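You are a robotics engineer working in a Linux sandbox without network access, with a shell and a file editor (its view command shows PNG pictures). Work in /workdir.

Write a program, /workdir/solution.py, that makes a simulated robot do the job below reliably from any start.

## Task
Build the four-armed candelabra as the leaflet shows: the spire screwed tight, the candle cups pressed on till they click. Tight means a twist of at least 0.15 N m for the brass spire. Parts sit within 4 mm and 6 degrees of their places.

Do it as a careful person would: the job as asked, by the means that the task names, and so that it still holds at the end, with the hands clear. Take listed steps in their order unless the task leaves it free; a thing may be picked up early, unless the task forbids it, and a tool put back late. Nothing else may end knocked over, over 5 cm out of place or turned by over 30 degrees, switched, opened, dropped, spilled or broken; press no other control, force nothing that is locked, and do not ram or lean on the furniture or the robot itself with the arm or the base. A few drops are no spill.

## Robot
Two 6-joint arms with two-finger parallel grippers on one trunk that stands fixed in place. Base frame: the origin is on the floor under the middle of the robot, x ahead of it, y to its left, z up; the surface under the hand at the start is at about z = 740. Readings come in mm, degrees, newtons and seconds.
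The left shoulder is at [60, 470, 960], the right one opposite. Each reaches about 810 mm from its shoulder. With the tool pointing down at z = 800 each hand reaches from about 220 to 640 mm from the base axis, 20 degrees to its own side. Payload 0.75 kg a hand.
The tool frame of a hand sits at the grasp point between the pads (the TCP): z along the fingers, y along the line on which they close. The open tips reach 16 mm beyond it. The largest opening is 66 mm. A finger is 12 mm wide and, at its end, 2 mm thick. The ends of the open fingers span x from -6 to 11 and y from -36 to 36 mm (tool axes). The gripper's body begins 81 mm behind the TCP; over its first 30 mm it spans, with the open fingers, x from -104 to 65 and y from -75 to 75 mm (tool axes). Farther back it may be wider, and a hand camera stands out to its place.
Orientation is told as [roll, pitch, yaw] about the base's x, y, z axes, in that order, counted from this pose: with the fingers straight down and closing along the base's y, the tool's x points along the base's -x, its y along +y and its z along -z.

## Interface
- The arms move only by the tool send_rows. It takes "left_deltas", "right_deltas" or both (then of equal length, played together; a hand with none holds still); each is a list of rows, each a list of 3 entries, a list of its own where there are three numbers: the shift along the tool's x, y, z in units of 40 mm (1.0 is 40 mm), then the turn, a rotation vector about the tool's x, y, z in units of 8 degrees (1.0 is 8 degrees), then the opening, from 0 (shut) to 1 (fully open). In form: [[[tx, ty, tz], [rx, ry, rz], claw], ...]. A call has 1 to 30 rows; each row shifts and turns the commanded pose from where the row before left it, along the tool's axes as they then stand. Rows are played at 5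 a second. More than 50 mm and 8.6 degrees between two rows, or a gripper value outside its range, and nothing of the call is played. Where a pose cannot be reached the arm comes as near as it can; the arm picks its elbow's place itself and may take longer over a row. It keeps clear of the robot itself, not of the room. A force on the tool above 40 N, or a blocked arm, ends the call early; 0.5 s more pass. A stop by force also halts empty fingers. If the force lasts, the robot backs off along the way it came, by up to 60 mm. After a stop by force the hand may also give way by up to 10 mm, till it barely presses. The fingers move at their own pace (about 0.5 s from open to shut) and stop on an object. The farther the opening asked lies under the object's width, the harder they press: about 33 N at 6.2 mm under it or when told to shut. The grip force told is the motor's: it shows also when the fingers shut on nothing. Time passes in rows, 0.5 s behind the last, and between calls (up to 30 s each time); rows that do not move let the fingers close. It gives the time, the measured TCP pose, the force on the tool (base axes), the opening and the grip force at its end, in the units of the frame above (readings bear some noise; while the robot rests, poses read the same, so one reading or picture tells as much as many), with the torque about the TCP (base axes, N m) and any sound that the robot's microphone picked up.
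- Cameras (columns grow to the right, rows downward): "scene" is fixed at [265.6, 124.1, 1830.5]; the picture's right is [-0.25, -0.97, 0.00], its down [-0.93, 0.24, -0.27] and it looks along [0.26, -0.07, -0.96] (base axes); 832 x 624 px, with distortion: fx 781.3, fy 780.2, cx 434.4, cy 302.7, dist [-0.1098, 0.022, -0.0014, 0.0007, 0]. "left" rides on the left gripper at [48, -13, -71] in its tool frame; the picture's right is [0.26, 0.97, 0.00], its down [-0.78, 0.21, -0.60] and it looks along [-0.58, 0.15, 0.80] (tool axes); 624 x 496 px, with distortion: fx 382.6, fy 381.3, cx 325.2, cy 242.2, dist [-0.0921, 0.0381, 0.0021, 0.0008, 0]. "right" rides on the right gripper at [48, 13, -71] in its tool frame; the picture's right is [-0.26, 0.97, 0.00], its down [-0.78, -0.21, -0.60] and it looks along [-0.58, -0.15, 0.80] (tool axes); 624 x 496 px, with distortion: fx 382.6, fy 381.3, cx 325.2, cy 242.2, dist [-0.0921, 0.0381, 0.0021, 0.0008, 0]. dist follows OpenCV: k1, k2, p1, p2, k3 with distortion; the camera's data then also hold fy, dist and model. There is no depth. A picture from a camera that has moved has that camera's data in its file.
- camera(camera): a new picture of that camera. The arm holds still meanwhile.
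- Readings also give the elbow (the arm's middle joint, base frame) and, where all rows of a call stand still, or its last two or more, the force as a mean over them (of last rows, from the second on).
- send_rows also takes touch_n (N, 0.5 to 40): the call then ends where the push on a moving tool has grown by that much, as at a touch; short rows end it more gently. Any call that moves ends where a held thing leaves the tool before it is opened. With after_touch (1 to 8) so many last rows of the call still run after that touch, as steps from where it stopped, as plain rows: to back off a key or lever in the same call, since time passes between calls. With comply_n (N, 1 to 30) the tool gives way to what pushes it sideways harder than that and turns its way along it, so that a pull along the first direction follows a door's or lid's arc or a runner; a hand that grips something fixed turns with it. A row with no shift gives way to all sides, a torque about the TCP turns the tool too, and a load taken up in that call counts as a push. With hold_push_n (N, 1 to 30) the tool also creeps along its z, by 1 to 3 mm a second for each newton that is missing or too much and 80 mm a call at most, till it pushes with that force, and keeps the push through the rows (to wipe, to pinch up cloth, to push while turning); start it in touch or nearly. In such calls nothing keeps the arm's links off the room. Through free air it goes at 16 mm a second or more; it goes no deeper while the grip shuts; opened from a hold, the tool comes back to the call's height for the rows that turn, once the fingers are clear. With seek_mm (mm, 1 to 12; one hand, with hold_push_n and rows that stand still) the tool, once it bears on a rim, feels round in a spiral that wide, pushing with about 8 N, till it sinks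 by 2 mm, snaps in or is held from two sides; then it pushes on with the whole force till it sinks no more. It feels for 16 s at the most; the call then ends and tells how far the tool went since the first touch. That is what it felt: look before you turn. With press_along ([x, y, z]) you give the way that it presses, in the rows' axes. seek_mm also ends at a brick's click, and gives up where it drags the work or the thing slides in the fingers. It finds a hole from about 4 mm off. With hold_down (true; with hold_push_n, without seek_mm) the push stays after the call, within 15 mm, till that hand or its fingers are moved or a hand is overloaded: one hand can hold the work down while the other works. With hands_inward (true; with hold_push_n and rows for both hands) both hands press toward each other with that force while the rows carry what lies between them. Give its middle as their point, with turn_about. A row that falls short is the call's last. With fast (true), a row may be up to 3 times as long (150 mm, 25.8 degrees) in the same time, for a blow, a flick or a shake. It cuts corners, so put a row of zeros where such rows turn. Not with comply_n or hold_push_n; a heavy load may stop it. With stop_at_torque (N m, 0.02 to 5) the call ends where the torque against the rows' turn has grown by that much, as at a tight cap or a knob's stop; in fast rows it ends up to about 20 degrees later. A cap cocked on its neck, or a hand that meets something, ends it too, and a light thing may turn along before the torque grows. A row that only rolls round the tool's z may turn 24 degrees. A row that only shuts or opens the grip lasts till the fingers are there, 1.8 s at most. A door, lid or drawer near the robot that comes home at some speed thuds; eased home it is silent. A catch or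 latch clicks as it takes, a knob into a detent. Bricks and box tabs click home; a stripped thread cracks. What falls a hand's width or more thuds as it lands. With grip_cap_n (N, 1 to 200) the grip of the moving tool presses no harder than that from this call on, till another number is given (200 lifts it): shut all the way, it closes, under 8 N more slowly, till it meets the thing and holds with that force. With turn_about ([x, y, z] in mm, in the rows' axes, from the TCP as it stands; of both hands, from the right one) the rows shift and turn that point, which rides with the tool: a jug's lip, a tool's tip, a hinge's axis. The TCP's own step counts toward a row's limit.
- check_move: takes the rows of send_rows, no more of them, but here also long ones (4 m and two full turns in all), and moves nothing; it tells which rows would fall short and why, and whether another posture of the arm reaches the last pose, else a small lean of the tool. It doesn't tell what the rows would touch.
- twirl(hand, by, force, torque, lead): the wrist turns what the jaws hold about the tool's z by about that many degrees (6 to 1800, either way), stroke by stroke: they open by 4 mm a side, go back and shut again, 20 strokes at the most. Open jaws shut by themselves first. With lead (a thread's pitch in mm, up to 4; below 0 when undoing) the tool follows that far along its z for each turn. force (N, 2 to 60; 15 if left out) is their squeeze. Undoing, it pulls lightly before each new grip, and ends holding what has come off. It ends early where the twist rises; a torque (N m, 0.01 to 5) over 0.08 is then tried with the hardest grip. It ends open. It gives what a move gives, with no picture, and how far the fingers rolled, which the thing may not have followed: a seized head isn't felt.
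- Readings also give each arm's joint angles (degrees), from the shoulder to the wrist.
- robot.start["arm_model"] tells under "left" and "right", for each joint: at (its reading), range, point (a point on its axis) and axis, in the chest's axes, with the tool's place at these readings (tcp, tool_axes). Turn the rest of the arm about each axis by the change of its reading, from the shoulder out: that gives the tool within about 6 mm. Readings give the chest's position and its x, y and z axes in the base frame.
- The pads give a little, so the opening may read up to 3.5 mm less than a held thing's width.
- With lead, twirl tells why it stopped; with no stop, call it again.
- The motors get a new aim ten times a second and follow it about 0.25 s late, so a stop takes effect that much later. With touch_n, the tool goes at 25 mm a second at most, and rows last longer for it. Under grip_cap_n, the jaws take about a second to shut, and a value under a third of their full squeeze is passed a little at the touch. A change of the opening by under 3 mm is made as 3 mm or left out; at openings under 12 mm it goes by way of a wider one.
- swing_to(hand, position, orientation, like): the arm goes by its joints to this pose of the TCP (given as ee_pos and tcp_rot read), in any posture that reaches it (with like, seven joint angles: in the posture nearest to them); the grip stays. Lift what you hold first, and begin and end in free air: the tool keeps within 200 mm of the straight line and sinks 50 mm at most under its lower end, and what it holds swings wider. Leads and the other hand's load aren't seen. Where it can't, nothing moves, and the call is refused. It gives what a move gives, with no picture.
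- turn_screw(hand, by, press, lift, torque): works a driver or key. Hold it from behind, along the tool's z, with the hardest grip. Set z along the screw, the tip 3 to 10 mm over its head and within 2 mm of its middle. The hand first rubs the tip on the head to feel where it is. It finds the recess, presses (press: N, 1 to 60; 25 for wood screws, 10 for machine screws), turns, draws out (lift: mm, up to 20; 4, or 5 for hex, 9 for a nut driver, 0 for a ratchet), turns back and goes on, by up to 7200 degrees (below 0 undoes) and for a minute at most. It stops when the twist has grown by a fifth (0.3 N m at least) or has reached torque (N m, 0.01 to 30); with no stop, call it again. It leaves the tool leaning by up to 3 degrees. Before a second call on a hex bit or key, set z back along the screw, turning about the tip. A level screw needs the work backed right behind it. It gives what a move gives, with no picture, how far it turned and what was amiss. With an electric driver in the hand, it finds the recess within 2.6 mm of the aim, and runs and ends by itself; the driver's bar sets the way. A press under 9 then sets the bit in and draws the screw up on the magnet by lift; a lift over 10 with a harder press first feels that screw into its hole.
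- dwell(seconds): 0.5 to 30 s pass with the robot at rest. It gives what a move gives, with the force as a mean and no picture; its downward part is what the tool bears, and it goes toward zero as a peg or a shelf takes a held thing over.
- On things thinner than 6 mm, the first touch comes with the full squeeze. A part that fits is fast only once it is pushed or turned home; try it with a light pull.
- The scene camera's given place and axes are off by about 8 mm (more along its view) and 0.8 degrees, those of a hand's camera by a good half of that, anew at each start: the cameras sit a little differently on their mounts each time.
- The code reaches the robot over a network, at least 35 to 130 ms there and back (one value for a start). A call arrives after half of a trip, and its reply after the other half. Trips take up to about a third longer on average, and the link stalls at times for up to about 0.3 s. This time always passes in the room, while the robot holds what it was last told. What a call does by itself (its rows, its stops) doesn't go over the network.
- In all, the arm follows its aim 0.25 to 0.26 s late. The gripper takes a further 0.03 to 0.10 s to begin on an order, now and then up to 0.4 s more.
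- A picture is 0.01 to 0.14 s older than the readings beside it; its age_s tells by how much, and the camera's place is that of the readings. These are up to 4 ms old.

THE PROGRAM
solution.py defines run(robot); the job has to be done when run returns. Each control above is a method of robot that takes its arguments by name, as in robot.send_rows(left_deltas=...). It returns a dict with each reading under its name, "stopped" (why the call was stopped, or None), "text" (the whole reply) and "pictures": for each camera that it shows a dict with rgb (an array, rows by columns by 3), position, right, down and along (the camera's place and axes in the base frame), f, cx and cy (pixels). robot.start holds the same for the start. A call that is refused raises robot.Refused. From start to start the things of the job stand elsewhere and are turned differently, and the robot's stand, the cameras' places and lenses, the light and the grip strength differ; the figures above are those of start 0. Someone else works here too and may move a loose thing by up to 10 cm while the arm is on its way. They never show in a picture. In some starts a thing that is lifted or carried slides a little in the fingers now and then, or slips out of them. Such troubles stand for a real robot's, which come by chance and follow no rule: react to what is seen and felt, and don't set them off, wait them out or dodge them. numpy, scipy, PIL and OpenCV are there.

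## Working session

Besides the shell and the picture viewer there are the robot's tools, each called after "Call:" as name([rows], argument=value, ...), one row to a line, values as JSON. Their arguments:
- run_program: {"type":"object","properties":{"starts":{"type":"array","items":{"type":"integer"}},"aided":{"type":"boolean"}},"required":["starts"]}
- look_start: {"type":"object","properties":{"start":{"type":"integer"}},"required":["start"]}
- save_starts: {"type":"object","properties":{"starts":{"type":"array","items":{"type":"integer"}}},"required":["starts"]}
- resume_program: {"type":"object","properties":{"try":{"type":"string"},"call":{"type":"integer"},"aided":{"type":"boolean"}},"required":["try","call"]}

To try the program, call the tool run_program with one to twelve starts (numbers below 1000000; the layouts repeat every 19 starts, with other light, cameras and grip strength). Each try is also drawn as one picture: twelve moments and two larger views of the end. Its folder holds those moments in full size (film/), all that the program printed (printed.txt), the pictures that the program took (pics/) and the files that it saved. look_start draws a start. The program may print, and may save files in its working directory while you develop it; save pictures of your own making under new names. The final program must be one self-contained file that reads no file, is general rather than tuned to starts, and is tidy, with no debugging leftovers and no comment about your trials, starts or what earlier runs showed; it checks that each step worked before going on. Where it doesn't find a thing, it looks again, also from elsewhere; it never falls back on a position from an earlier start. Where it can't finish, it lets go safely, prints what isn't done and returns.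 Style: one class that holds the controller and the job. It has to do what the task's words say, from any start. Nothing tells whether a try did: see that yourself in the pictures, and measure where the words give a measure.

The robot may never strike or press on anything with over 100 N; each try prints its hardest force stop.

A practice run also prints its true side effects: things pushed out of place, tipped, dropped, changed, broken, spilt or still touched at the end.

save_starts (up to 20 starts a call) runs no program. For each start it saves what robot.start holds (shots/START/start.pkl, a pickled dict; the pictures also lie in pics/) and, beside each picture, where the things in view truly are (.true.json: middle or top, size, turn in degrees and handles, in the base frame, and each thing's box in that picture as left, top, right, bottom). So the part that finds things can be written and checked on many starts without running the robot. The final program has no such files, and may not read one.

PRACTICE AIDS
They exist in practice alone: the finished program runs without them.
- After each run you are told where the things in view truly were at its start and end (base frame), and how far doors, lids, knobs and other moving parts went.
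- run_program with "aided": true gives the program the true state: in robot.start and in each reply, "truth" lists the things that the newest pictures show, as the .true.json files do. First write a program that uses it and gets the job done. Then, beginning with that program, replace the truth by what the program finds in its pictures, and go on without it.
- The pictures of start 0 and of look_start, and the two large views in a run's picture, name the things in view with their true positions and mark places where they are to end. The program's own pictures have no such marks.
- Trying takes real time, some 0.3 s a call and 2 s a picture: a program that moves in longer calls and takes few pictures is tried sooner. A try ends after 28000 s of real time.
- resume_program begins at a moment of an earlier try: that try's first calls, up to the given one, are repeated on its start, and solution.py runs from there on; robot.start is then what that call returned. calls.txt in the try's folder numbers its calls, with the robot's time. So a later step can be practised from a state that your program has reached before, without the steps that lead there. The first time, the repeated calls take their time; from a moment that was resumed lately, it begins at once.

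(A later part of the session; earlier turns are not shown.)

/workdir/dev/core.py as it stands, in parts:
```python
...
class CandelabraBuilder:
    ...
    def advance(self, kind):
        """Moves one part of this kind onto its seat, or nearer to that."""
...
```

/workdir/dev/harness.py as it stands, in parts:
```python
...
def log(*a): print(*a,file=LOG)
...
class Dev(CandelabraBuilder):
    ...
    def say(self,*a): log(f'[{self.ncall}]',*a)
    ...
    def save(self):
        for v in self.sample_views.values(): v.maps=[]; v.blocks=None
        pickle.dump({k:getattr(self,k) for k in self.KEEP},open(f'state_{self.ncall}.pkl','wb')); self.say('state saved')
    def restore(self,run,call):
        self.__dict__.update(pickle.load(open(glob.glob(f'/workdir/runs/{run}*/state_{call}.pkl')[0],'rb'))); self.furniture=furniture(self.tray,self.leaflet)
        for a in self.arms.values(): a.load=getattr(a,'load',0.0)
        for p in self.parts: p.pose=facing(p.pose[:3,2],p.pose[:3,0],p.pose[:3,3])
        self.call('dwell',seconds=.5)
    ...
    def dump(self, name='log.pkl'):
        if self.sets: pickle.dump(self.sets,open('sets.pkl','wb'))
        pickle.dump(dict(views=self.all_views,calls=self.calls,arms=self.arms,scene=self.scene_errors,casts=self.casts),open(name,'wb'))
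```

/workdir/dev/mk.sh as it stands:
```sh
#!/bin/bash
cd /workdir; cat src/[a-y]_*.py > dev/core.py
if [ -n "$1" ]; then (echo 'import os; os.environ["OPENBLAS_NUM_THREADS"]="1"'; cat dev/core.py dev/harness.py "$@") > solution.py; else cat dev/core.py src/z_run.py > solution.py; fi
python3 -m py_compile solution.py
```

```bash
cd /workdir && cat src/o_job.py
```

```text
    # ------------------------------------------------------------ going and looking

    def moved(self, hand, stopped):
        """Makes sure that a move has ended freely, with the load still in the hand."""
        arm = self.arms[hand]
        if arm.held and self.gap(hand) < 0.6 * arm.width - 2:
            part, arm.held, arm.load = arm.held, None, 0.0
            part.pose, part.sure = rested(part.kind, self.tool(hand) @ arm.grip, self.tray), False
            raise Trouble(f"the {part.kind} has slipped out")
        if stopped:
            raise Trouble(f"the {hand} arm was stopped: {stopped}")

    def go(self, hand, goal):
        """Takes the arm to a posture if there is a free way; tells whether there was."""
        path = self.route(hand, goal) if np.isfinite(goal).all() else None
        if path is not None:
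            self.moved(hand, self.sweep(hand, path))
        return path is not None

    def park(self, hand):
        return np.abs(self.joints(hand) - PARK).max() < 0.1 or self.go(hand, PARK)

    def travel(self, hand, tool):
        if not self.go(hand, inverse(hand, tool)) and not (self.park(OTHER[hand]) and self.go(hand, inverse(hand, tool))):
            raise Trouble(f"the {hand} arm has no free way")

    def look(self, hand, points, eyes=(), **wishes):
        """A view of the points from another side than from these eyes; an empty list if none can be had."""
        self.arms[hand].opening = OPEN
        for q in self.viewpoints(hand, points, eyes, **wishes):
            if self.go(hand, q):
                return [self.snap(hand)]
        return []

    def eye(self, hand, tool):
        return (tool @ self.mount(hand))[:3, 3]

    def survey(self):
        """Pictures of the whole table from all cameras."""
        views = []
        for hand in HANDS:
            for q in SURVEY:
                views += [self.snap(hand)] if self.go(hand, q) else []
            self.park(hand)
        return [self.snap("scene")] + views

    def search(self, views, low=TABLE_LOW, high=TABLE_HIGH):
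        """Looks for the parts whose places are not known."""
        volume = metal_volume(views, low, high)
        cells = np.argwhere(volume)
        x, y, z = carry(invert(self.leaflet), low + cells * CELL).T
        volume[tuple(cells[(x > 0.57 * z - 4) & (np.abs(y) < 230) | (over_floor(self.tray, low + cells * CELL) < -1)].T)] = 0
        known = [p for p in self.standing() if p.sure]
        wanted = {kind: count - sum(p.kind == kind and p.sure for p in self.parts) for kind, count in COUNT.items()}
        for found in find_parts(views, wanted, volume, low, known, self.tray):
            missed = [p for p in self.parts if p.kind == found.kind and not p.sure]
            if missed:
                part = min(missed, key=lambda p: norm(p.pose[:3, 3] - found.pose[:3, 3]))
                part.pose, part.sure = found.pose, True
            else:
                self.parts.append(SimpleNamespace(kind=found.kind, pose=found.pose, sure=True, failures=0))

    def refit(self, part, views):
        """Fits a loose part to new views; returns by how many mm it was off. It counts as missing if they don't show it."""
        cover, before = cover_of(self.standing(part)), part.pose
        fits = [judge(part.kind, before, views, cover, self.tray, spans, 220) for spans in ((3, 2, 1.5), (9, 7, 5, 3, 2, 1.5))]
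        best = max(fits, key=lambda p: p.merit)
        best = max([best] + [judge(part.kind, pose, views, cover, self.tray, (3, 2, 1.5), 220) for pose in look_alikes(best)[1:]],
                   key=lambda p: p.merit * (1.03 if p is best else 1))
        if min(best.merit, judge(part.kind, best.pose, views[-1:], cover, self.tray, (1.5,), 400).merit) < LEAST_MERIT / 2:
            part.sure = False
            raise Trouble(f"the {part.kind} is not where it was")
        part.pose = best.pose if SHAPES[part.kind].folds else nearest_like(part.kind, best.pose, before)
        return norm(carry(part.pose, SHAPES[part.kind].inner) - carry(before, SHAPES[part.kind].inner)).max()

    def held_belief(self, hand, doubt=1.0):
        """Where the held part is; it can slide along the pads and turn, most easily about the line on which they close."""
        arm, tool = self.arms[hand], self.tool(hand)
        return belief(SHAPES[arm.held.kind], tool @ arm.grip, doubt * np.array([2, 0.5, 2, 0.04, 0.12, 0.04]),
                      tool @ shift(PAD_MIDDLE, 0, 8))

    # ------------------------------------------------------------ taking and setting down

    def grip(self, hand, opening, **options):
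        arm = self.arms[hand]
        arm.opening = opening
        return self.play(hand, self.rows_to(hand, [arm.command] * 4), **options)

    def take(self, part, move, plan):
        """Looks at a part, planning anew if it lies otherwise than thought, and grips it. Returns the hand."""
        views, shape = [], SHAPES[part.kind]
        for _ in range(4):
            hand, grasp = move.hand, invert(part.pose) @ move.start @ move.grasp
            arm, hover = self.arms[hand], part.pose @ grasp @ shift(0, 0, -HOVER)
            self.park(OTHER[hand])
            views = views or self.look(hand, carry(part.pose, shape.inner), [self.eye(hand, hover)])
            arm.opening = OPEN
            self.travel(hand, hover)
            views.append(self.snap(hand))
            if self.refit(part, views) < 2.5:
                break
            move = plan()
            if not move:
                raise Trouble(f"the {part.kind} cannot be taken as it lies")
        else:
            raise Trouble(f"the {part.kind} does not lie still")
        tool, arm.opening = part.pose @ grasp, move.opening
        self.moved(hand, self.glide(hand, tool @ shift(0, 0, -24)))
        self.settle(hand, tool @ shift(0, 0, -24), 1.5, 1)
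        self.moved(hand, self.glide(hand, tool, 6, free=False))
        self.grip(hand, 0)
        if not -4 < self.gap(hand) - move.width < 3.5:
            self.grip(hand, move.opening)
            self.glide(hand, tool @ shift(0, 0, -HOVER))
            raise Trouble(f"the fingers have missed the {part.kind}")
        arm.held, arm.grip, arm.width, arm.release, arm.firm = part, invert(grasp), move.width, move.opening, move.firm
        arm.load = MASS[part.kind]
        return hand

    def lift(self, hand):
        arm = self.arms[hand]
        self.moved(hand, self.glide(hand, shift(0, 0, LIFT) @ self.tool(hand), 7, free=False))
        seen = fit([self.held_belief(hand)], [self.snap(hand)], (6, 4, 2, 1.5), cover_of(self.standing()))
        arm.grip, arm.held.pose = invert(self.tool(hand)) @ seen.pose, seen.pose

    def drag(self, hand, site):
        """Slides the held foot to the site, bearing a part of its weight."""
        arm = self.arms[hand]
        goal = nearest_like("foot", site, arm.held.pose) @ invert(arm.grip)
        self.moved(hand, self.glide(hand, goal, 6, free=False))
        behind = step_between(self.tool(hand), goal) * [1, 1, 0, 0, 0, 0]
        self.moved(hand, self.glide(hand, nudged(goal, np.clip(behind, -30, 30)), 6, free=False))
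        self.let_go(hand)

    def let_go(self, hand):
        """Opens the fingers and draws them back."""
        arm = self.arms[hand]
        part, tool = arm.held, self.tool(hand)
        part.pose, arm.held, arm.load = tool @ arm.grip, None, 0.0
        self.relax(hand)
        self.grip(hand, arm.release)
        self.moved(hand, self.glide(hand, tool @ shift(0, 0, -HOVER), 7, free=False))

    def set_down(self, hand, pose):
        arm = self.arms[hand]
        part, tool = arm.held, pose @ invert(arm.grip)
        self.travel(hand, shift(0, 0, LIFT - 10) @ tool)
        seen = fit([self.held_belief(hand)], [self.snap(hand)], (6, 4, 2, 1.5), cover_of(self.standing()))
        arm.grip = invert(self.tool(hand)) @ seen.pose
        tool = (pose if SHAPES[part.kind].folds else nearest_like(part.kind, pose, seen.pose)) @ invert(arm.grip)
        self.moved(hand, self.glide(hand, shift(0, 0, 8) @ tool, 8))
        self.moved(hand, self.glide(hand, shift(0, 0, -2.5) @ tool, 3, free=False))
        self.let_go(hand)
        part.pose = rested(part.kind, part.pose, self.tray)

    # ------------------------------------------------------------ putting a part on its seat

    def follow_work(self, views, others=()):
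        """Fits the candelabra, as far as it is built, to new views; returns how far it has moved, as a pose."""
        foot = self.built[0].pose
        shape = solid([moved(SHAPES[p.kind], invert(foot) @ p.pose) for p in self.built], rod=True)
        work = belief(shape, foot, (4, 4, 1.5, 0.004, 0.004, 0.02), foot)
        fit([work, *others], views, (8, 5, 3, 2), cover_of([]), [0.2] + [1.5] * (len(views) - 1), 400)
        if work.support < LEAST_SUPPORT:
            raise Trouble("the candelabra is not where it was")
        change = work.pose @ invert(foot)
        for part in self.built:
            part.pose = change @ part.pose
        return change

    def sight(self, hand, goal, slide, hosts, views):
        """Measures the held part and the mouth of its seat in the same views; returns the goal as it truly lies."""
        arm, frame = self.arms[hand], hosts[0].pose
        held = self.held_belief(hand)
        if hosts is self.built:
            goal, frame = self.follow_work(views, [held]) @ goal, hosts[0].pose
        mouth = goal @ shift(0, 0, 0 if arm.held.kind == "arm" else slide)
        centre, cover = (invert(frame) @ mouth)[:3, 3], cover_of(self.standing())
        shape = solid([cropped(moved(SHAPES[p.kind], invert(frame) @ p.pose), centre, MOUTH_RANGE) for p in hosts],
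                      rod=hosts is self.built)
        seat = belief(shape, frame, (2, 2, 1.5, 0.015, 0.015, 0.015), mouth)
        fit([seat, held], views, (4, 2.5, 1.5, 1), cover[norm(cover - mouth[:3, 3]) > MOUTH_RANGE + 6],
            [0.2] + [1.5] * (len(views) - 1), 300)
        arm.grip = invert(self.tool(hand)) @ held.pose
        goal = seat.pose @ invert(frame) @ goal
        return goal if SHAPES[arm.held.kind].folds else nearest_like(arm.held.kind, goal, held.pose)

    def height_over(self, hand, goal):
        """Where the held part's leading end is, in the axes of its goal."""
        arm = self.arms[hand]
        end = shift(0, 0, -TENON * (arm.held.kind == "arm"))
        return (invert(goal @ end) @ self.tool(hand) @ arm.grip @ end)[:3, 3]

    def slide_on(self, hand, goal, slide):
        """Lowers the held part along its seat's axis, feeling about where it catches. Tells how far from home it is."""
        arm, caught = self.arms[hand], 0
        while caught < 9:
            height = self.height_over(hand, goal)[2]
            aim = max(height - (5 if caught else 9 if height > slide - 22 else 36), -3)
            angle, reach = 2.4 * caught, np.interp(caught, [1, 2, 8], [0, 1, 2.2])
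            twist = rad(0.7 * caught) * (-1) ** caught * (SHAPES[arm.held.kind].folds > 0)
            target = goal @ shift(reach * np.cos(angle), reach * np.sin(angle), aim) @ turn(2, twist)
            self.moved(hand, self.glide(hand, target @ invert(arm.grip), 3 if height - aim < 10 else 6, free=False))
            reached = self.height_over(hand, goal)[2]
            if reached < 3:
                break
            caught = caught + 1 if reached > aim + 2.5 else 0
        return reached

    def twist(self, hand):
        """The torque that is read against a clockwise roll of the tool, friction included."""
        return -np.dot(self.reply[hand + "_ft_torque"], self.tool(hand)[:3, 2])

    def screw(self, hand, spire):
        """Turns the spire, which the hand holds on the rod's tip, stroke by stroke till it is tight.

        Long strokes run it down till the twist rises. Short ones then tighten it as far as the pads hold."""
        arm, friction, snug, firm, height = self.arms[hand], [], False, 0, THREAD
        self.park(OTHER[hand])
        for stroke in range(24):
            start, twists = SIDE[hand] * arm.q[5], []
            for step in range(1, 5) if snug else ():
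                self.roll(hand, start + rad(3.5) * step)
                twists.append(self.twist(hand) - np.mean(friction))
            snug = np.mean(twists[1:]) > TIGHT / 2 if snug else bool(self.roll(hand, STROKE, 11, stop_at_torque=0.12))
            firm += bool(twists) and np.sort(twists)[-2] > TIGHT + 0.02
            height = max(0, height - (SIDE[hand] * arm.q[5] - start) / (2 * np.pi) * PITCH)
            self.note(stroke, snug, twists, height)
            self.relax(hand)
            self.grip(hand, SPIRE_OPENING)
            self.moved(hand, self.roll(hand, rad(7) * (stroke % 3) - STROKE))
            friction.append(-self.twist(hand))
            spire.pose = self.built[0].pose @ SEATS["spire"][1][0] @ shift(0, 0, height)
            self.follow_work([self.snap(hand)])
            tool = nearest_like("spire", spire.pose @ shift(0, 0, 19.5 - height) @ turn(0, np.pi), self.tool(hand))
            if firm == 3:
                break
            self.settle(hand, tool @ shift(-2 * snug, 0, 0), 0.7)
            self.relax(hand)
            self.grip(hand, 0)
        self.grip(hand, SPIRE_OPENING)
        self.moved(hand, self.glide(hand, tool @ shift(0, 0, -HOVER - 12), 7, free=False))
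        return firm > 0

    def press(self, hand, goal):
        """Presses the held cup down, harder and harder, till it clicks; tells whether it did."""
        arm = self.arms[hand]
        for force in (10, 18, 26, 30):
            down = -self.tool(hand)[:3, :3].T @ goal[:3, 2]
            self.play(hand, self.rows_to(hand, [arm.command] * 12), hold_push_n=force, press_along=down.tolist())
            self.note(force, self.height_over(hand, goal), self.reply["text"])
            if "click" in self.reply["text"]:
                return True
        return False

    def put_on(self, hand, goal, slide, hosts):
        """Puts the held part on its seat, while the other hand watches from the side."""
        arm, helper, eyes = self.arms[hand], OTHER[hand], []
        part = arm.held
        self.travel(hand, goal @ shift(0, 0, slide + 12) @ invert(arm.grip))
        for _ in range(3):
            way = goal @ shift(0, 0, np.linspace(0, slide, 4)) @ invert(arm.grip)
            avoid = [block_obstacle(*b) for tool in [*way, way[0] @ shift(0, 0, -HOVER)] for b in arm_blocks(hand, inverse(hand, tool), OPEN)[:7]
                     if np.isfinite(b[1]).all()]
            mouth = carry(goal, lattice([-5, 5], [-5, 5], np.array([-3, 4, 11]) + (0 if part.kind == "arm" else slide)))
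            side = self.look(helper, mouth, eyes + [self.eye(hand, self.tool(hand))], heights=(8, 20, 35), avoid=avoid)
            eyes += [view.pose[:3, 3] for view in side]
            for again in range(3):
                views = [self.snap(hand)] + ([self.snap(helper) for _ in side] if again else side)
                goal = self.sight(hand, goal, slide, hosts, views)
                near = norm(self.height_over(hand, goal) - [0, 0, slide + 4]) < 3
                self.settle(hand, goal @ shift(0, 0, slide + 4) @ invert(arm.grip))
                if near:
                    break
            if self.slide_on(hand, goal, slide) < (slide + 1 if part.kind in ("spire", "cup") else 0.4 * slide):
                if part.kind == "cup":
                    self.press(hand, goal)
                self.let_go(hand)
                return goal, [self.snap(hand)] + [self.snap(helper) for _ in side]
            self.moved(hand, self.glide(hand, goal @ shift(0, 0, slide + 12) @ invert(arm.grip), 6, free=False))
        raise Trouble(f"the {part.kind} does not go on")

    def measure_seat(self, part, goal, views):
        """Fits a part that was put on, and tells where it is in the axes of its seat; None if it isn't there."""
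        seen = belief(SHAPES[part.kind], part.pose, (1.5, 1.5, 4, 0.04, 0.04, 0.04))
        goal = self.follow_work(views, [seen]) @ goal
        part.pose = seen.pose
        return (invert(goal) @ seen.pose)[:3, 3] if seen.support > LEAST_SUPPORT else None

    # ------------------------------------------------------------ the steps

    def open_seats(self, kind):
        """The seats that wait for a part of this kind, the hardest to reach first."""
        host, seats, _ = SEATS[kind]
        seats = [p.pose @ seat for p in self.built if p.kind == host for seat in seats]
        seats = [s for s in seats if all(p.kind != kind or norm(p.pose[:2, 3] - s[:2, 3]) > 15 for p in self.built)]
        return sorted(seats, key=lambda s: -norm(s[:3, 3] - shoulder("left" if kind == "arm" else "right")))

    def loose(self, kind):
        return [p for p in self.parts if p.kind == kind and p.sure and not any(p is b for b in self.built)]

    def stand_foot(self):
        foot = self.loose("foot")[0]
        move = self.plan_drag(foot, self.site)
        if not move:
            raise Trouble("the foot cannot be taken")
        hand = self.take(foot, move, lambda: self.plan_drag(foot, self.site))
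        self.drag(hand, self.site)
        self.built.append(foot)
        views = [self.snap(hand)]
        views += self.look(OTHER[hand], carry(foot.pose, SHAPES["foot"].inner), [views[0].pose[:3, 3]], ranges=(250, 300))
        self.refit(foot, views)

    def advance(self, kind):
        """Moves one part of this kind onto its seat, or nearer to that."""
        goals, slide = np.array(self.open_seats(kind)[:1]), SEATS[kind][2]
        move = part = None
        for regrasp in (False, True):
            for candidate in self.loose(kind):
                better = self.plan_move(candidate, goals, slide + 12, move.score if move else -12, regrasp)
                move, part = (better, candidate) if better else (move, part)
        if move:
            hand = self.take(part, move, lambda: self.plan_move(part, goals, slide + 12))
            self.lift(hand)
        else:
            raise Trouble(f"no {kind} can be taken")
        move = self.plan_move(part, goals, slide + 12, -30)
        if not move:
            raise Trouble(f"the {kind} cannot be put anywhere")
        if move.goal is not None:
            goal, views = self.put_on(hand, move.end, slide, self.built)
            self.offset = self.measure_seat(part, goal, views)
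            self.built.append(part)
        elif kind == "arm" and move.end[2, 2] > 0.9:
            self.put_on(hand, move.end, TENON, [self.rack])
        else:
            self.set_down(hand, move.end)

    def get_ready(self):
        """Calibrates the robot and finds the tray, the leaflet and the parts."""
        for hand in HANDS:
            self.moved(hand, self.sweep(hand, [PARK]))
        views = self.survey()
        marks = self.calibrate(views).marks
        self.tray, self.leaflet = find_tray(views), find_leaflet(marks)
        self.furniture = furniture(self.tray, self.leaflet)
        self.rack = SimpleNamespace(kind="rack", pose=self.tray @ RACK_PLACE, sure=True)
        self.parts.append(self.rack)
        self.search(views)
        self.site = facing(self.tray[:3, 2], np.array([1.0, 0, 0]), [325, 10, self.floor_at(np.array([325, 10]))])
```

```bash
cd /workdir && cat dev/harness.py dev/exp7.py dev/ed.py dev/figs.py dev/calls.py; tail -30 runs/025_start7/log.txt
```

```text
import pickle, time, os, traceback, glob
np.set_printoptions(precision=1, suppress=True, linewidth=200)
cv2.setNumThreads(1)
LOG=open('log.txt','a',buffering=1)
def log(*a): print(*a,file=LOG)
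FITS=[]
_fit=fit
def fit(beliefs,*a,**k):
    before=[b.pose for b in beliefs]; r=_fit(beliefs,*a,**k); FITS.append((beliefs,before)); del FITS[:-12]; return r
def _overlay(v,items,centre,radius,size=330):
    c,d=project(v,centre[None]); r=min(radius*v.lens[0,0]/max(d[0],30),330); s=size/2/r; M=np.array([[s,0,size/2-s*c[0,0]],[0,s,size/2-s*c[0,1]]])
    im=cv2.warpAffine(np.ascontiguousarray(v.rgb[...,::-1]),M,(size,size),flags=cv2.INTER_CUBIC)
    for (sh,T),col in zip(items,((0,0,255),(255,255,0),(0,255,0))):
        P,A,O=outline(sh,carry(invert(T),v.pose[None,:3,3])[0],int(150*max(1,sh.reach/radius)**1.5)); P=carry(T,P)
        if len(P):
            for p in project(v,P[in_sight(v,P)])[0]@M[:,:2].T+M[:,2]: cv2.circle(im,(int(p[0]*16),int(p[1]*16)),14,col,-1,cv2.LINE_AA,4)
    return im
def sd(a,b): d=step_between(a,b); return f'{d[:3]}{np.degrees(d[3:])}'
def tilt(T): return round(float(np.degrees(np.arccos(-T[2,2]))))
class Dev(CandelabraBuilder):
    def __init__(self, robot):
        for h in HANDS: robot.start['pictures'].setdefault(h,dict(along=[0,0,1.],right=[1.,0,0],position=[0,0,0]))
        self.all_views=[]; self.calls=[]; self.t0=time.time(); self.ncall=0; self.nfig=0; super().__init__(robot); os.makedirs('fig',exist_ok=True)
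    def say(self,*a): log(f'[{self.ncall}]',*a)
    def fig(self,label,views,items,centre,radius):
        if not views: return
        im=np.hstack([_overlay(v,items,centre,radius) for v in views[-3:]]); self.nfig+=1
        cv2.putText(im,f'{self.ncall} {label}',(4,16),0,.55,(255,255,255),2); cv2.imwrite(f'fig/{self.ncall:04d}_{self.nfig:03d}_{label}.jpg',im)
    def call(self, control, **a):
        self.ncall+=1; r=super().call(control, **a)
        self.calls.append((self.ncall,control,{k:v for k,v in a.items() if 'deltas' not in k},{k:v for k,v in r.items() if k not in('pictures','truth')},{h:(x.q,x.command) for h,x in self.arms.items()}))
        if r['stopped']: self.say('   STOP',control,r['stopped'])
        for k in r:
            if 'sound' in k or 'hear' in k: self.say('   SOUND',r[k])
        return r
    def snap(self, camera):
        self.ncall+=1; v=super().snap(camera); v.ncall=self.ncall; w=copy(v); w.rgb=w.blocks=None; w.maps=[]; self.all_views.append(w); return v
    def calibrate(self,views):
        r=super().calibrate(views); self.say('calib',r.sightings,'jitter',np.sqrt((r.jitter[:,:3]**2).mean()).round(2)); return r
    def refit(self,part,views):
        before=part.pose; merits=[]; global judge; j=judge
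        def spy(*a,**k): r=j(*a,**k); merits.append(round(float(r.merit),2)); return r
        judge=spy
        try: return super().refit(part,views)
        finally:
            judge=j; sh=SHAPES[part.kind]; self.say('  refit',part.kind,merits,sd(before@shift(*sh.middle),part.pose@shift(*sh.middle)),f'low {over_floor(self.tray,carry(part.pose,sh.cloud[:,:3])).min():.1f}')
            self.keep(part.kind,part.pose,views,'refit'); self.fig('refit_'+part.kind,views,[(sh,part.pose)],carry(part.pose,sh.middle[None])[0],sh.reach*1.3)
    def take(self,part,move,plan):
        self.say('take',part.kind,part.pose[:3,3].round(),move.hand,'tilt',tilt(move.start@move.grasp),tilt(move.end@move.grasp),f'w {move.width:.1f} score {move.score:.1f}','seat' if move.goal is not None else 'rest',f't={time.time()-self.t0:.0f}')
        h=super().take(part,move,plan); self.say(f'  gripped {self.gap(h):.1f}'); return h
    def lift(self,h):
        z=self.tool(h)[2,3]; part=self.arms[h].held; super().lift(h); (b,),(T,)=FITS[-1]; self.say(f'  rose {self.tool(h)[2,3]-z:.1f}',self.reply.get(h+'_mean force'),f'  held gap {self.gap(h):.1f} F {self.reply[h+"_grip_force"]} sup {b.support:.2f} n {b.count}',sd(np.eye(4),b.motion))
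        self.fig('held_'+part.kind,b.views,[(b.shape,b.pose)],carry(b.pose,b.shape.middle[None])[0],b.shape.reach*1.3)
    def follow_work(self,views,others=()):
        try: return super().follow_work(views,others)
        finally:
            b=FITS[-1][0][0]; self.say(f'  work sup {b.support:.2f} n {b.count}',sd(np.eye(4),b.motion),'slack',*[(a.pose-v.pose)[:3,3] for a,v in zip(b.views[1:],views[1:])])
    def sight(self,hand,goal,slide,hosts,views):
        g=super().sight(hand,goal,slide,hosts,views); s,h=FITS[-1][0]; a=self.arms[hand]
        self.say(f'  sight seat {s.support:.2f}/{s.count}',sd(np.eye(4),s.motion),f'held {h.support:.2f}/{h.count}',sd(np.eye(4),h.motion),'at',self.height_over(hand,g))
        self.keep(a.held.kind,h.pose,s.views,'sight'); self.fig('sight_'+a.held.kind,s.views,[(s.shape,s.pose),(h.shape,h.pose)],s.pivot[:3,3]+[0,0,6],40); return g
    def slide_on(self,hand,goal,slide):
        self.trace=(hand,goal); self.steps=[self.height_over(hand,goal)]
        try: return super().slide_on(hand,goal,slide)
        finally: self.trace=None; self.say('  slide',slide,*self.steps)
    trace=None
    def glide(self,hand,*a,**k):
        r=super().glide(hand,*a,**k)
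        if self.trace and self.arms[hand].held: self.steps.append(self.height_over(*self.trace))
        return r
    def measure_seat(self,part,goal,views):
        r=super().measure_seat(part,goal,views); w,s=FITS[-1][0]; self.say('  seated',part.kind,r,f'sup {s.support:.2f}/{s.count}',np.degrees(step_between(goal,part.pose)[3:]))
        self.keep(part.kind,s.pose,s.views,'seated'); self.fig('seated_'+part.kind,s.views,[(w.shape,w.pose),(s.shape,s.pose)],carry(s.pose,s.shape.middle[None])[0],max(45,s.shape.reach*1.3)); return r
    def set_down(self,hand,pose):
        self.say('  set down',pose[:3,3].round(),tilt(pose@invert(self.arms[hand].grip))); return super().set_down(hand,pose)
    KEEP=('arms','scene_errors','casts','sample_views','tray','leaflet','rack','site','parts','built','ncall')
    def save(self):
        for v in self.sample_views.values(): v.maps=[]; v.blocks=None
        pickle.dump({k:getattr(self,k) for k in self.KEEP},open(f'state_{self.ncall}.pkl','wb')); self.say('state saved')
    def restore(self,run,call):
        self.__dict__.update(pickle.load(open(glob.glob(f'/workdir/runs/{run}*/state_{call}.pkl')[0],'rb'))); self.furniture=furniture(self.tray,self.leaflet)
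        for a in self.arms.values(): a.load=getattr(a,'load',0.0)
        for p in self.parts: p.pose=facing(p.pose[:3,2],p.pose[:3,0],p.pose[:3,3])
        self.call('dwell',seconds=.5)
    def note(self,*a): self.say('   ',*[np.round(x,2) if isinstance(x,(list,float)) else [l for l in x.split('\n') if not l.startswith(('left_','right_','chest','time','right joints','left joints'))] if isinstance(x,str) else x for x in a])
    sets=None
    def keep(self,kind,pose,views,tag):
        if self.sets is not None:
            vs=[copy(v) for v in views]
            for v in vs: v.maps=[]
            self.sets.append((kind,pose,vs,tag,self.ncall,[(p.kind,p.pose) for p in self.standing()]))
    def truth(self,name):
        t=self.robot.camera(camera='scene').get('truth') or []; self.ncall+=1
        return [(np.round(x['centre'],1).tolist(),x.get('yaw'),x.get('tilt')) for x in t if name in x['name']]
    def dump(self, name='log.pkl'):
        if self.sets: pickle.dump(self.sets,open('sets.pkl','wb'))
        pickle.dump(dict(views=self.all_views,calls=self.calls,arms=self.arms,scene=self.scene_errors,casts=self.casts),open(name,'wb'))
def run(robot):
    b=Dev(robot); b.sets=[]
    try:
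        b.restore('024',386); h='right'
        b.glide(h,b.tool(h)@shift(0,0,-60)); s=b.loose('spire')[0]; s.pose=b.built[0].pose@shift(0,0,174); b.built.append(s)
        for kind in ('arm',):
            for i in range(12):
                if sum(p.kind==kind for p in b.built)==4: break
                b.advance(kind); b.save()
    except Exception: log(traceback.format_exc())
    finally: b.say(f't={time.time()-b.t0:.0f} cpu={time.process_time():.0f}'); b.dump()
def sub(f,a,b,cnt=1):
    f='/workdir/'+(f if '/' in f else 'src/'+f); s=open(f).read(); assert a in s,(f,a); open(f,'w').write(s.replace(a,b,cnt))
def between(f,a,b,new):
    f='/workdir/'+(f if '/' in f else 'src/'+f); s=open(f).read(); i=s.index(a); j=s.index(b,i+1) if b else len(s); open(f,'w').write(s[:i]+new+s[j:])
import sys,glob,cv2,numpy as np
run=sys.argv[1]; pats=sys.argv[2:] or ['']
fs=sorted(f for f in glob.glob(f'/workdir/runs/{run}*/fig/*.jpg') if any(p in f.split('/')[-1] for p in pats))
ims=[cv2.imread(f) for f in fs]; rows=[]; cur=[]; W=1650
for im in ims:
    if sum(i.shape[1] for i in cur)+im.shape[1]>W: rows.append(cur); cur=[]
    cur.append(im)
rows.append(cur); rows=[np.hstack(r) for r in rows]; W=max(r.shape[1] for r in rows)
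cv2.imwrite('/workdir/view/f.png',np.vstack([np.pad(r,((0,0),(0,W-r.shape[1]),(0,0))) for r in rows])); print(len(fs))
from u import *
L=load(sys.argv[1]); h={'l':'left','r':'right'}[sys.argv[2]]; a0,a1=int(sys.argv[3]),int(sys.argv[4])
for n,c,a,r,arms in L['calls']:
    if a0<=n<=a1:
        q,cmd=arms[h]
        print(n,c[:5],a or '',f"t{r['time_s']}",forward(h,q)[:3,3],'cmd+',forward(h,cmd)[:3,3]-forward(h,q)[:3,3],np.degrees(q-cmd),'F',np.array(r.get(h+'_mean force') or r[h+'_wrist_force']),'T',r[h+'_ft_torque'],r[h+'_finger_gap'],r['stopped'] or '')
[486]   work sup 0.26 n 302 [-0.2 -0.2 -0.4][-0.1 -0.   0.2] slack [-0.8 -0.   0.4]
[486]   sight seat 0.25/238 [ 0.4  0.5 -0. ][-0.2 -0.  -0.2] held 0.36/291 [-0.2 -0.1  0.4][1.1 0.  0.4] at [-2.3  1.2 35.5]
[489]   work sup 0.26 n 296 [ 0.1  0.  -0.3][-0. -0.  0.] slack [-0.7 -0.   0.4]
[489]   sight seat 0.24/225 [ 0.4  0.4 -0. ][-0.1  0.  -0.2] held 0.37/292 [-0.1 -0.   0.2][ 0.2 -0.1  0.2] at [-0.5  0.1 25.9]
[500]   slide 22.0 [-0.5  0.1 25.9] [-0.5  0.2 16.8] [-0.7 -0.   9.9] [1.2 1.3 5.1] [1.6 1.5 4. ] [ 1.5 -0.1  3.5] [1.  2.  4.4] [0.8 0.3 4.1] [0.3 0.8 4.2] [0.6 1.7 3.6] [0.1 2.6 4.3] [-0.3 -0.4  1.8]
[505]   work sup 0.27 n 317 [-0.7 -0.6  0.4][-0.  -0.   0.8] slack [-1.2  0.   0.7]
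[505]   seated arm [-0.4 -1.4 -0.4] sup 0.32/381 [-1.1 -1.4  1.8]
[505] state saved
[505] take arm [592. 283. 761.] left tilt 4 80 w 15.5 score -1.4 rest t=207
[510]   refit arm [0.76, 0.76, 0.79] [-0.2  0.1 -0.7][ 0.3 -0.3  0.7] low 1.3
[513]   gripped 13.9
[515]   rose 39.7 [4.49, -0.53, -5.75]   held gap 13.9 F 30.1 sup 0.29 n 75 [-2.1 -0.  -0.4][-0.1 -1.4 -0.2]
[519]   sight seat 0.28/239 [-0.5  0.4  0.5][-0.3  0.2  0.1] held 0.38/371 [ 0.4  0.3 -0.1][-0.5  1.1 -0.6] at [-1.3 -0.8 31.5]
[523]   sight seat 0.28/229 [-0.4 -0.   0.5][-0.4  0.2  0.1] held 0.40/377 [ 0.1  0.  -0.1][-0.1  0.  -0.1] at [ 0.2 -0.3 25.2]
[526]   slide 22.0 [ 0.2 -0.3 25.2] [-0.3 -0.1 16.4] [-0.3  0.1  6.9] [ 0.4  0.1 -1.8]
[531] state saved
[531] take arm [520. 273. 782.] left tilt 10 10 w 16.2 score 0.6 seat t=264
[538]   refit arm [0.71, 0.71, 0.85] [ 1.4  0.3 -1.6][ 1.2  3.3 -0.7] low 11.6
[540]   refit arm [0.69, 0.68, 0.97] [-0.2 -0.5  0.3][0.3 0.1 0.9] low 11.9
[544]   gripped 14.3
[546]   rose 38.6 [1.09, 0.11, -6.53]   held gap 14.3 F 29.6 sup 0.35 n 89 [-0.6  0.3 -0.6][-0.  -2.  -0.6]
[550]   work sup 0.32 n 312 [-0.8  0.3 -0.5][0.  0.  0.1] slack [-0.5  1.   0.7]
[550]   sight seat 0.28/270 [-0.1 -0.3  0.3][-0.  -0.1 -0. ] held 0.38/325 [0.  0.2 0.1][ 0.7 -0.3  0.4] at [-0.4 -0.1 31.6]
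[554]   work sup 0.31 n 308 [-0.2 -0.1 -0.2][-0. -0.  0.] slack [-0.5  1.   0.7]
[554]   sight seat 0.28/262 [-0.2 -0.5  0.2][ 0.1 -0.1  0. ] held 0.38/325 [-0.1  0.1  0.1][0.1 0.2 0. ] at [-0.2  0.3 24.9]
[559]   slide 22.0 [ 0.2 -0.1 26.3] [-0.5 -0.8 18.1] [-0.3 -0.6 10.1] [-0.2 -0.8  1.5]
[564]   work sup 0.31 n 304 [-0.4 -0.2  0.1][ 0.   0.  -0.1] slack [-1.2  0.7  0.7]
[564]   seated arm [-0.3 -0.4  0.5] sup 0.40/420 [-2.  -0.4 -0.2]
[564] state saved
[564] t=325 cpu=18
```

View /workdir/start0/pics/000_scene.png

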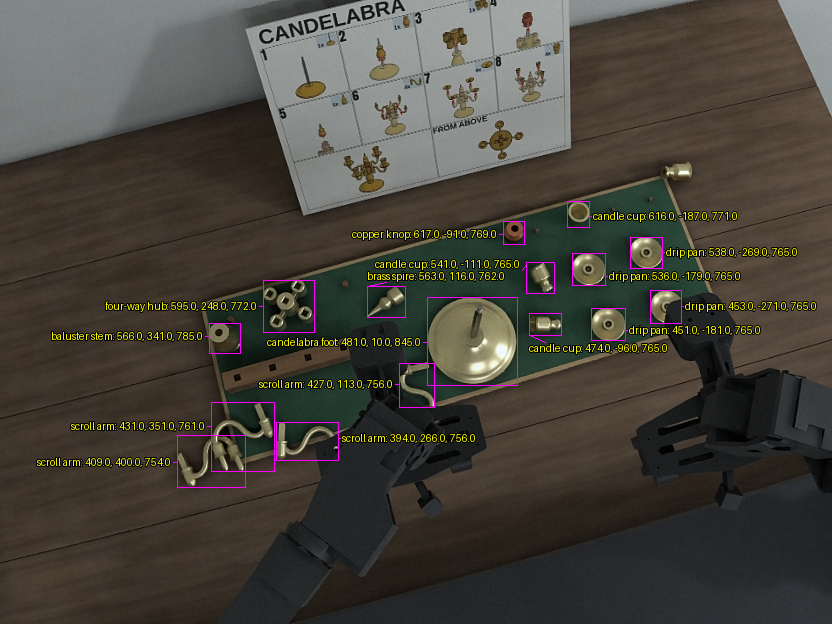

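```bash
cd /workdir && cat > dev/exp8.py <<'EOF'
def run(robot):
    b=Dev(robot); b.sets=[]
    try:
        b.restore('025',564)
        for kind in ('pan','cup'):
            for i in range(10):
                if sum(p.kind==kind for p in b.built)==4: break
                b.advance(kind); b.save()
    except Exception: log(traceback.format_exc())
    finally: b.say(f't={time.time()-b.t0:.0f} cpu={time.process_time():.0f}'); b.dump()
EOF
bash dev/mk.sh dev/exp8.py; ls view | head -50
```

```text
a.png
b.png
f.png
m.png
m0.png
m1.png
m2.png
m3.png
m4.png
```

Call:
resume_program(try="025_start7", call=564, aided=true)

```text
start 7: the program ran to its end; ended at 1165 s after 154 calls; force stops 1, the hardest at 42 N; side effects: cd cup2 is still touched; cd arm1 is still touched; cd pan1 is still touched; picture: runs/026_start7/film.png
truly, at the start (base frame, mm): candelabra foot middle [507.0, -108.0, 845.0], turned 171.0 degrees; baluster stem middle [441.0, 325.0, 773.0], turned -162.0 degrees; four-way hub middle [606.0, 181.0, 772.0], turned -45.0 degrees; copper knop middle [540.0, 77.0, 769.0], turned -91.0 degrees; scroll arm middle [507.0, 269.0, 781.0], turned 79.0 degrees; drip pan middle [451.0, -244.0, 765.0], turned -90.0 degrees; scroll arm middle [614.0, 312.0, 757.0], turned 72.0 degrees; drip pan middle [451.0, -334.0, 765.0], turned -90.0 degrees; scroll arm middle [483.0, 54.0, 760.0], turned 160.0 degrees; drip pan middle [536.0, -244.0, 765.0], turned -90.0 degrees; scroll arm middle [402.0, 128.0, 755.0], turned -12.0 degrees; drip pan middle [536.0, -334.0, 765.0], turned -90.0 degrees; brass spire middle [613.0, -97.0, 763.0], turned 74.0 degrees; candle cup middle [613.0, 21.0, 765.0], turned 146.0 degrees; candle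 cup middle [596.0, -311.0, 765.0], turned 114.0 degrees; candle cup middle [573.0, -428.0, 758.0], turned -104.0 degrees
truly, at the end (base frame, mm): candelabra foot middle [330.0, 13.0, 834.0], turned 175.0 degrees; baluster stem middle [329.0, 11.0, 809.0], turned 174.0 degrees; four-way hub middle [330.0, 13.0, 862.0], turned -92.0 degrees; copper knop middle [331.0, 14.0, 899.0], turned -136.0 degrees; scroll arm middle [264.0, 16.0, 878.0], turned 178.0 degrees; drip pan middle [432.0, 11.0, 894.0], turned 178.0 degrees; scroll arm middle [333.0, 80.0, 875.0], turned 88.0 degrees; drip pan middle [335.0, 116.0, 891.0], turned 54.0 degrees; scroll arm middle [328.0, -52.0, 879.0], turned -92.0 degrees; drip pan middle [228.0, 19.0, 895.0], turned 125.0 degrees; scroll arm middle [396.0, 12.0, 877.0], turned -2.0 degrees; drip pan middle [327.0, -87.0, 897.0], turned -160.0 degrees; brass spire middle [331.0, 16.0, 945.0], turned -80.0 degrees; candle cup middle [613.0, 21.0, 765.0], turned 148.0 degrees; candle cup middle [596.0, -310.0, 764.0], turned 115.0 degrees; candle cup middle [336.0, 119.0, 915.0], turned -136.0 degrees
```

```bash
cd /workdir && cut -c1-420 runs/026_start7/log.txt; python3 dev/figs.py 026 sight seated held | tail -1
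```

```text
[565] take pan [ 450. -333.  757.] right tilt 30 29 w 46.4 score 0.6 seat t=4
[570]   refit pan [1.05, 1.05, 0.7, 1.11] [ 0.5 -0.1  0.3][-0.7  0.1  0. ] low 8.8
[574]   gripped 45.2
[576]   rose 40.7 [-0.8, 0.12, -5.56]   held gap 45.2 F 30.3 sup 0.41 n 148 [-0.9 -0.  -0.5][-0.6 -0.3  0.4]
[580]   work sup 0.28 n 244 [ 2.  -0.6  0.5][-0.1 -0.1  0.7] slack [0.8 0.6 0.1]
[580]   sight seat 0.26/399 [ 0.2 -0.4 -0.5][-0.   0.1 -0. ] held 0.36/285 [ 0.6  0.2 -1. ][ 0.1  0.6 -0.1] at [ 4.   3.1 34.7]
[585]   work sup 0.28 n 208 [-0.  -0.  -0.1][-0.1 -0.1 -0. ] slack [0.6 0.7 0.1]
[585]   sight seat 0.28/355 [ 0.1 -0.2 -0.3][-0.   0.1 -0. ] held 0.37/289 [ 0.2  0.1 -0.2][ 0.1  0.  -0. ] at [ 0.4  1.  25.2]
[588]   slide 20.8 [-0.3 -0.  25.1] [-0.1  2.7 11. ] [ 0.  -0.8 -0.2]
[593]   work sup 0.24 n 293 [ 0.3 -0.7 -0.3][-0.  -0.1  0.1] slack [ 1.2  1.1 -0. ]
[593]   seated pan [ 0.4 -1.   0.2] sup 0.42/708 [0.8 0.4 0.1]
[593] state saved
[593] take pan [ 450. -243.  757.] right tilt 21 18 w 46.3 score 0.8 seat t=45
[598]   refit pan [0.87, 0.87, 0.74, 0.94] [0.5 0.2 0.6][-0.1 -0.7  0. ] low 9.3
[602]   gripped 44.9
[604]   rose 41.6 [0.39, -0.65, -5.38]   held gap 44.9 F 29.6 sup 0.44 n 156 [-0.3  0.1  0. ][ 0.6 -0.3 -0.2]
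[608]   work sup 0.31 n 165 [-0.4  0.2  0.2][ 0.   0.  -0.6] slack [ 1.   0.1 -0.4]
[608]   sight seat 0.35/340 [-0.   0.3 -0.3][-0.2 -0.  -0. ] held 0.40/285 [ 0.4  0.2 -0.5][0.  0.4 0. ] at [-0.6 -1.1 33.9]
[613]   work sup 0.30 n 158 [-0.1  0.4  0. ][-0.   0.1 -0.1] slack [ 0.9  0.4 -0.3]
[613]   sight seat 0.36/280 [ 0.   0.2 -0.3][-0.3 -0.1 -0. ] held 0.42/287 [-0.   0.   0.1][ 0.  -0.2 -0. ] at [ 0.5 -0.7 24.5]
[619]   slide 20.8 [-0.1 -0.  28.7] [ 2.   0.  16.2] [ 0.3 -0.1  4.3] [-1.4  0.4 -0.5]
[624]   work sup 0.30 n 157 [ 0.   0.1 -0.2][-0.  -0.   0.1] slack [ 1.5  0.6 -0.5]
[624]   seated pan [-0.9  0.2 -0.1] sup 0.52/709 [ 0.4 -0.7  0.1]
[624] state saved
[624] take pan [ 535. -243.  757.] right tilt 10 9 w 46.3 score 0.8 seat t=94
[629]   refit pan [1.04, 1.04, 0.81, 1.1] [ 0.4 -0.2  0. ][-0.1 -0.2  0. ] low 8.4
[633]   gripped 45.6
[635]   rose 38.0 [-0.61, 0.18, -5.11]   held gap 45.6 F 30.1 sup 0.43 n 159 [-1.   0.6  0.4][-2.3 -0.1  0.5]
[640]   work sup 0.32 n 221 [ 0.5 -1.   0.4][ 0.  -0.  -0.4] slack [-0.2 -0.1  0.1]
[640]   sight seat 0.37/250 [-0.1  0.1 -0.2][-0.3 -0.2 -0. ] held 0.49/273 [ 0.2  0.3 -0.5][-1.   0.4  0. ] at [-2.8 -1.6 29.5]
[645]   work sup 0.30 n 218 [ 0.2 -0.1  0. ][ 0.   0.  -0.1] slack [-0.1 -0.1 -0.1]
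[645]   sight seat 0.38/216 [-0.2  0.1 -0.3][-0.3 -0.1 -0. ] held 0.49/274 [ 0.1  0.1 -0.2][-0.1  0.2 -0. ] at [-0.2 -0.1 24.4]
[648]   slide 20.8 [-0.2 -0.1 24.4] [-0.8 -0.3 15.4] [ 0.4 -0.4  6.5] [ 0.2  0.2 -0.2]
[653]   work sup 0.21 n 240 [-0.6  0.7 -0.1][ 0.  -0.1  0.7] slack [-0.3  0.6  0. ]
[653]   seated pan [ 1.3  0.  -0. ] sup 0.53/706 [ 1.1  0.4 -0. ]
[653] state saved
[653] take pan [ 535. -333.  757.] right tilt 1 1 w 46.3 score 0.9 seat t=141
[658]   refit pan [0.96, 0.96, 0.78, 1.05] [0.1 0.5 0.7][-0.3 -0.4  0. ] low 9.2
[661]   gripped 43.9
[663]   rose 42.7 [-0.49, -0.08, -5.37]   held gap 43.9 F 30.2 sup 0.47 n 156 [-1.6  0.3 -1.9][-0.1 -0.9 -0. ]
[667]   work sup 0.23 n 143 [ 0.4 -0.5 -0.1][ 0.1  0.1 -0.4] slack [ 0.4 -0.1 -0.5]
[667]   sight seat 0.33/189 [ 1.5 -0.2 -0.2][-0.2  0.3 -0. ] held 0.40/308 [ 0.5  0.3 -1.3][-0.4  1.9 -0.2] at [ 0.4  0.6 33.9]
[672]   work sup 0.21 n 151 [-0.3 -0.3  0.1][ 0.   0.1 -0. ] slack [ 0.4  0.1 -0.5]
[672]   sight seat 0.26/196 [ 0.7  0.4 -0.6][-0.   0.2 -0. ] held 0.32/339 [-0.   0.1 -0. ][-0.1 -0.2 -0. ] at [-0.1 -0.6 24.5]
[675]   slide 20.8 [-0.1 -0.6 24.5] [-0.5  0.7 14.7] [-0.4  0.9  4.7] [-0.7  0.5 -0.2]
[680]   work sup 0.21 n 136 [ 0.4  0.1 -0.7][ 0.   0.  -0.2] slack [ 1.   0.5 -1.1]
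[680]   seated pan [-0.2  0.1  0.5] sup 0.42/612 [-0.5 -0.1 -0. ]
[680] state saved
[680] take cup [ 575. -442.  744.] right tilt 24 28 w 29.3 score 0.7 seat t=188
[685]   refit cup [1.16, 1.15, 0.27, 1.17] [-0.6  0.  -0. ][-2.4 -0.7  0.4] low 1.3
[688]   gripped 27.5
[690]   rose 41.3 [-0.79, 0.15, -6.1]   held gap 27.5 F 29.8 sup 0.32 n 151 [ 0.8  0.6 -0.3][-2.8 -0.5  1.1]
[694]   work sup 0.29 n 297 [-1.  -0.3  0.8][-0.1 -0.2  0.8] slack [ 0.1 -0.2  0.2]
[694]   sight seat 0.30/349 [ 0.3  0.2 -0.2][ 0.1  0.  -0. ] held 0.33/288 [ 0.3  0.2 -0.5][ 0.3  0.1 -0.3] at [ 1.3  0.8 24.4]
[698]   work sup 0.29 n 281 [-0.1 -0.2  0.2][-0.1 -0.1 -0. ] slack [-0.2 -0.2  0.1]
[698]   sight seat 0.34/329 [ 0.5 -0.1 -0.4][ 0.2  0.2 -0. ] held 0.32/291 [-0.1  0.   0.1][ 0.1 -0.1 -0.1] at [-1.3  0.2 14.6]
[711]   slide 10.8 [-1.1  0.3 15. ] [0.2 0.1 7.3] [ 2.6 -0.5  5. ] [ 2.4 -0.4  4.5] [ 1.6 -0.1  5.8] [1.5 0.2 6.1] [0.7 0.5 6.9] [1.2 0.4 6.7] [ 2.3 -0.   4.7] [2.2 0.1 4.6] [ 1.8 -0.   5.3]
[712]     10 [8.8 0.2 1. ] []
[713]     18 [14.8  0.8 -5.9] []
[714]    SOUND snap
[714]     26 [ 17.7  -1.3 -29.1] ['heard: snap']
[715]     30 [ 25.7   0.4 -30.8] []
[718]    STOP send_rows stopped in row 3 (right hand): the force on the tool passed its limit at 42 N (the readings are from after the stop); the commanded pose is now the measured one
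Traceback (most recent call last):
  File "solution.py", line 1903, in run
    b.advance(kind); b.save()
    ~~~~~~~~~^^^^^^
  File "solution.py", line 1777, in advance
    goal, views = self.put_on(hand, move.end, slide, self.built)
                  ~~~~~~~~~~~^^^^^^^^^^^^^^^^^^^^^^^^^^^^^^^^^^^
  File "solution.py", line 1724, in put_on
    self.let_go(hand)
    ~~~~~~~~~~~^^^^^^
  File "solution.py", line 1588, in let_go
    self.moved(hand, self.glide(hand, tool @ shift(0, 0, -HOVER), 7, free=False))
    ~~~~~~~~~~^^^^^^^^^^^^^^^^^^^^^^^^^^^^^^^^^^^^^^^^^^^^^^^^^^^^^^^^^^^^^^^^^^^
  File "solution.py", line 1457, in moved
    raise Trouble(f"the {hand} arm was stopped: {stopped}")
<run_path>.Trouble: the right arm was stopped: stopped in row 3 (right hand): the force on the tool passed its limit at 42 N (the readings are from after the stop); the commanded pose is now the measured one

[718] t=290 cpu=20
19
```

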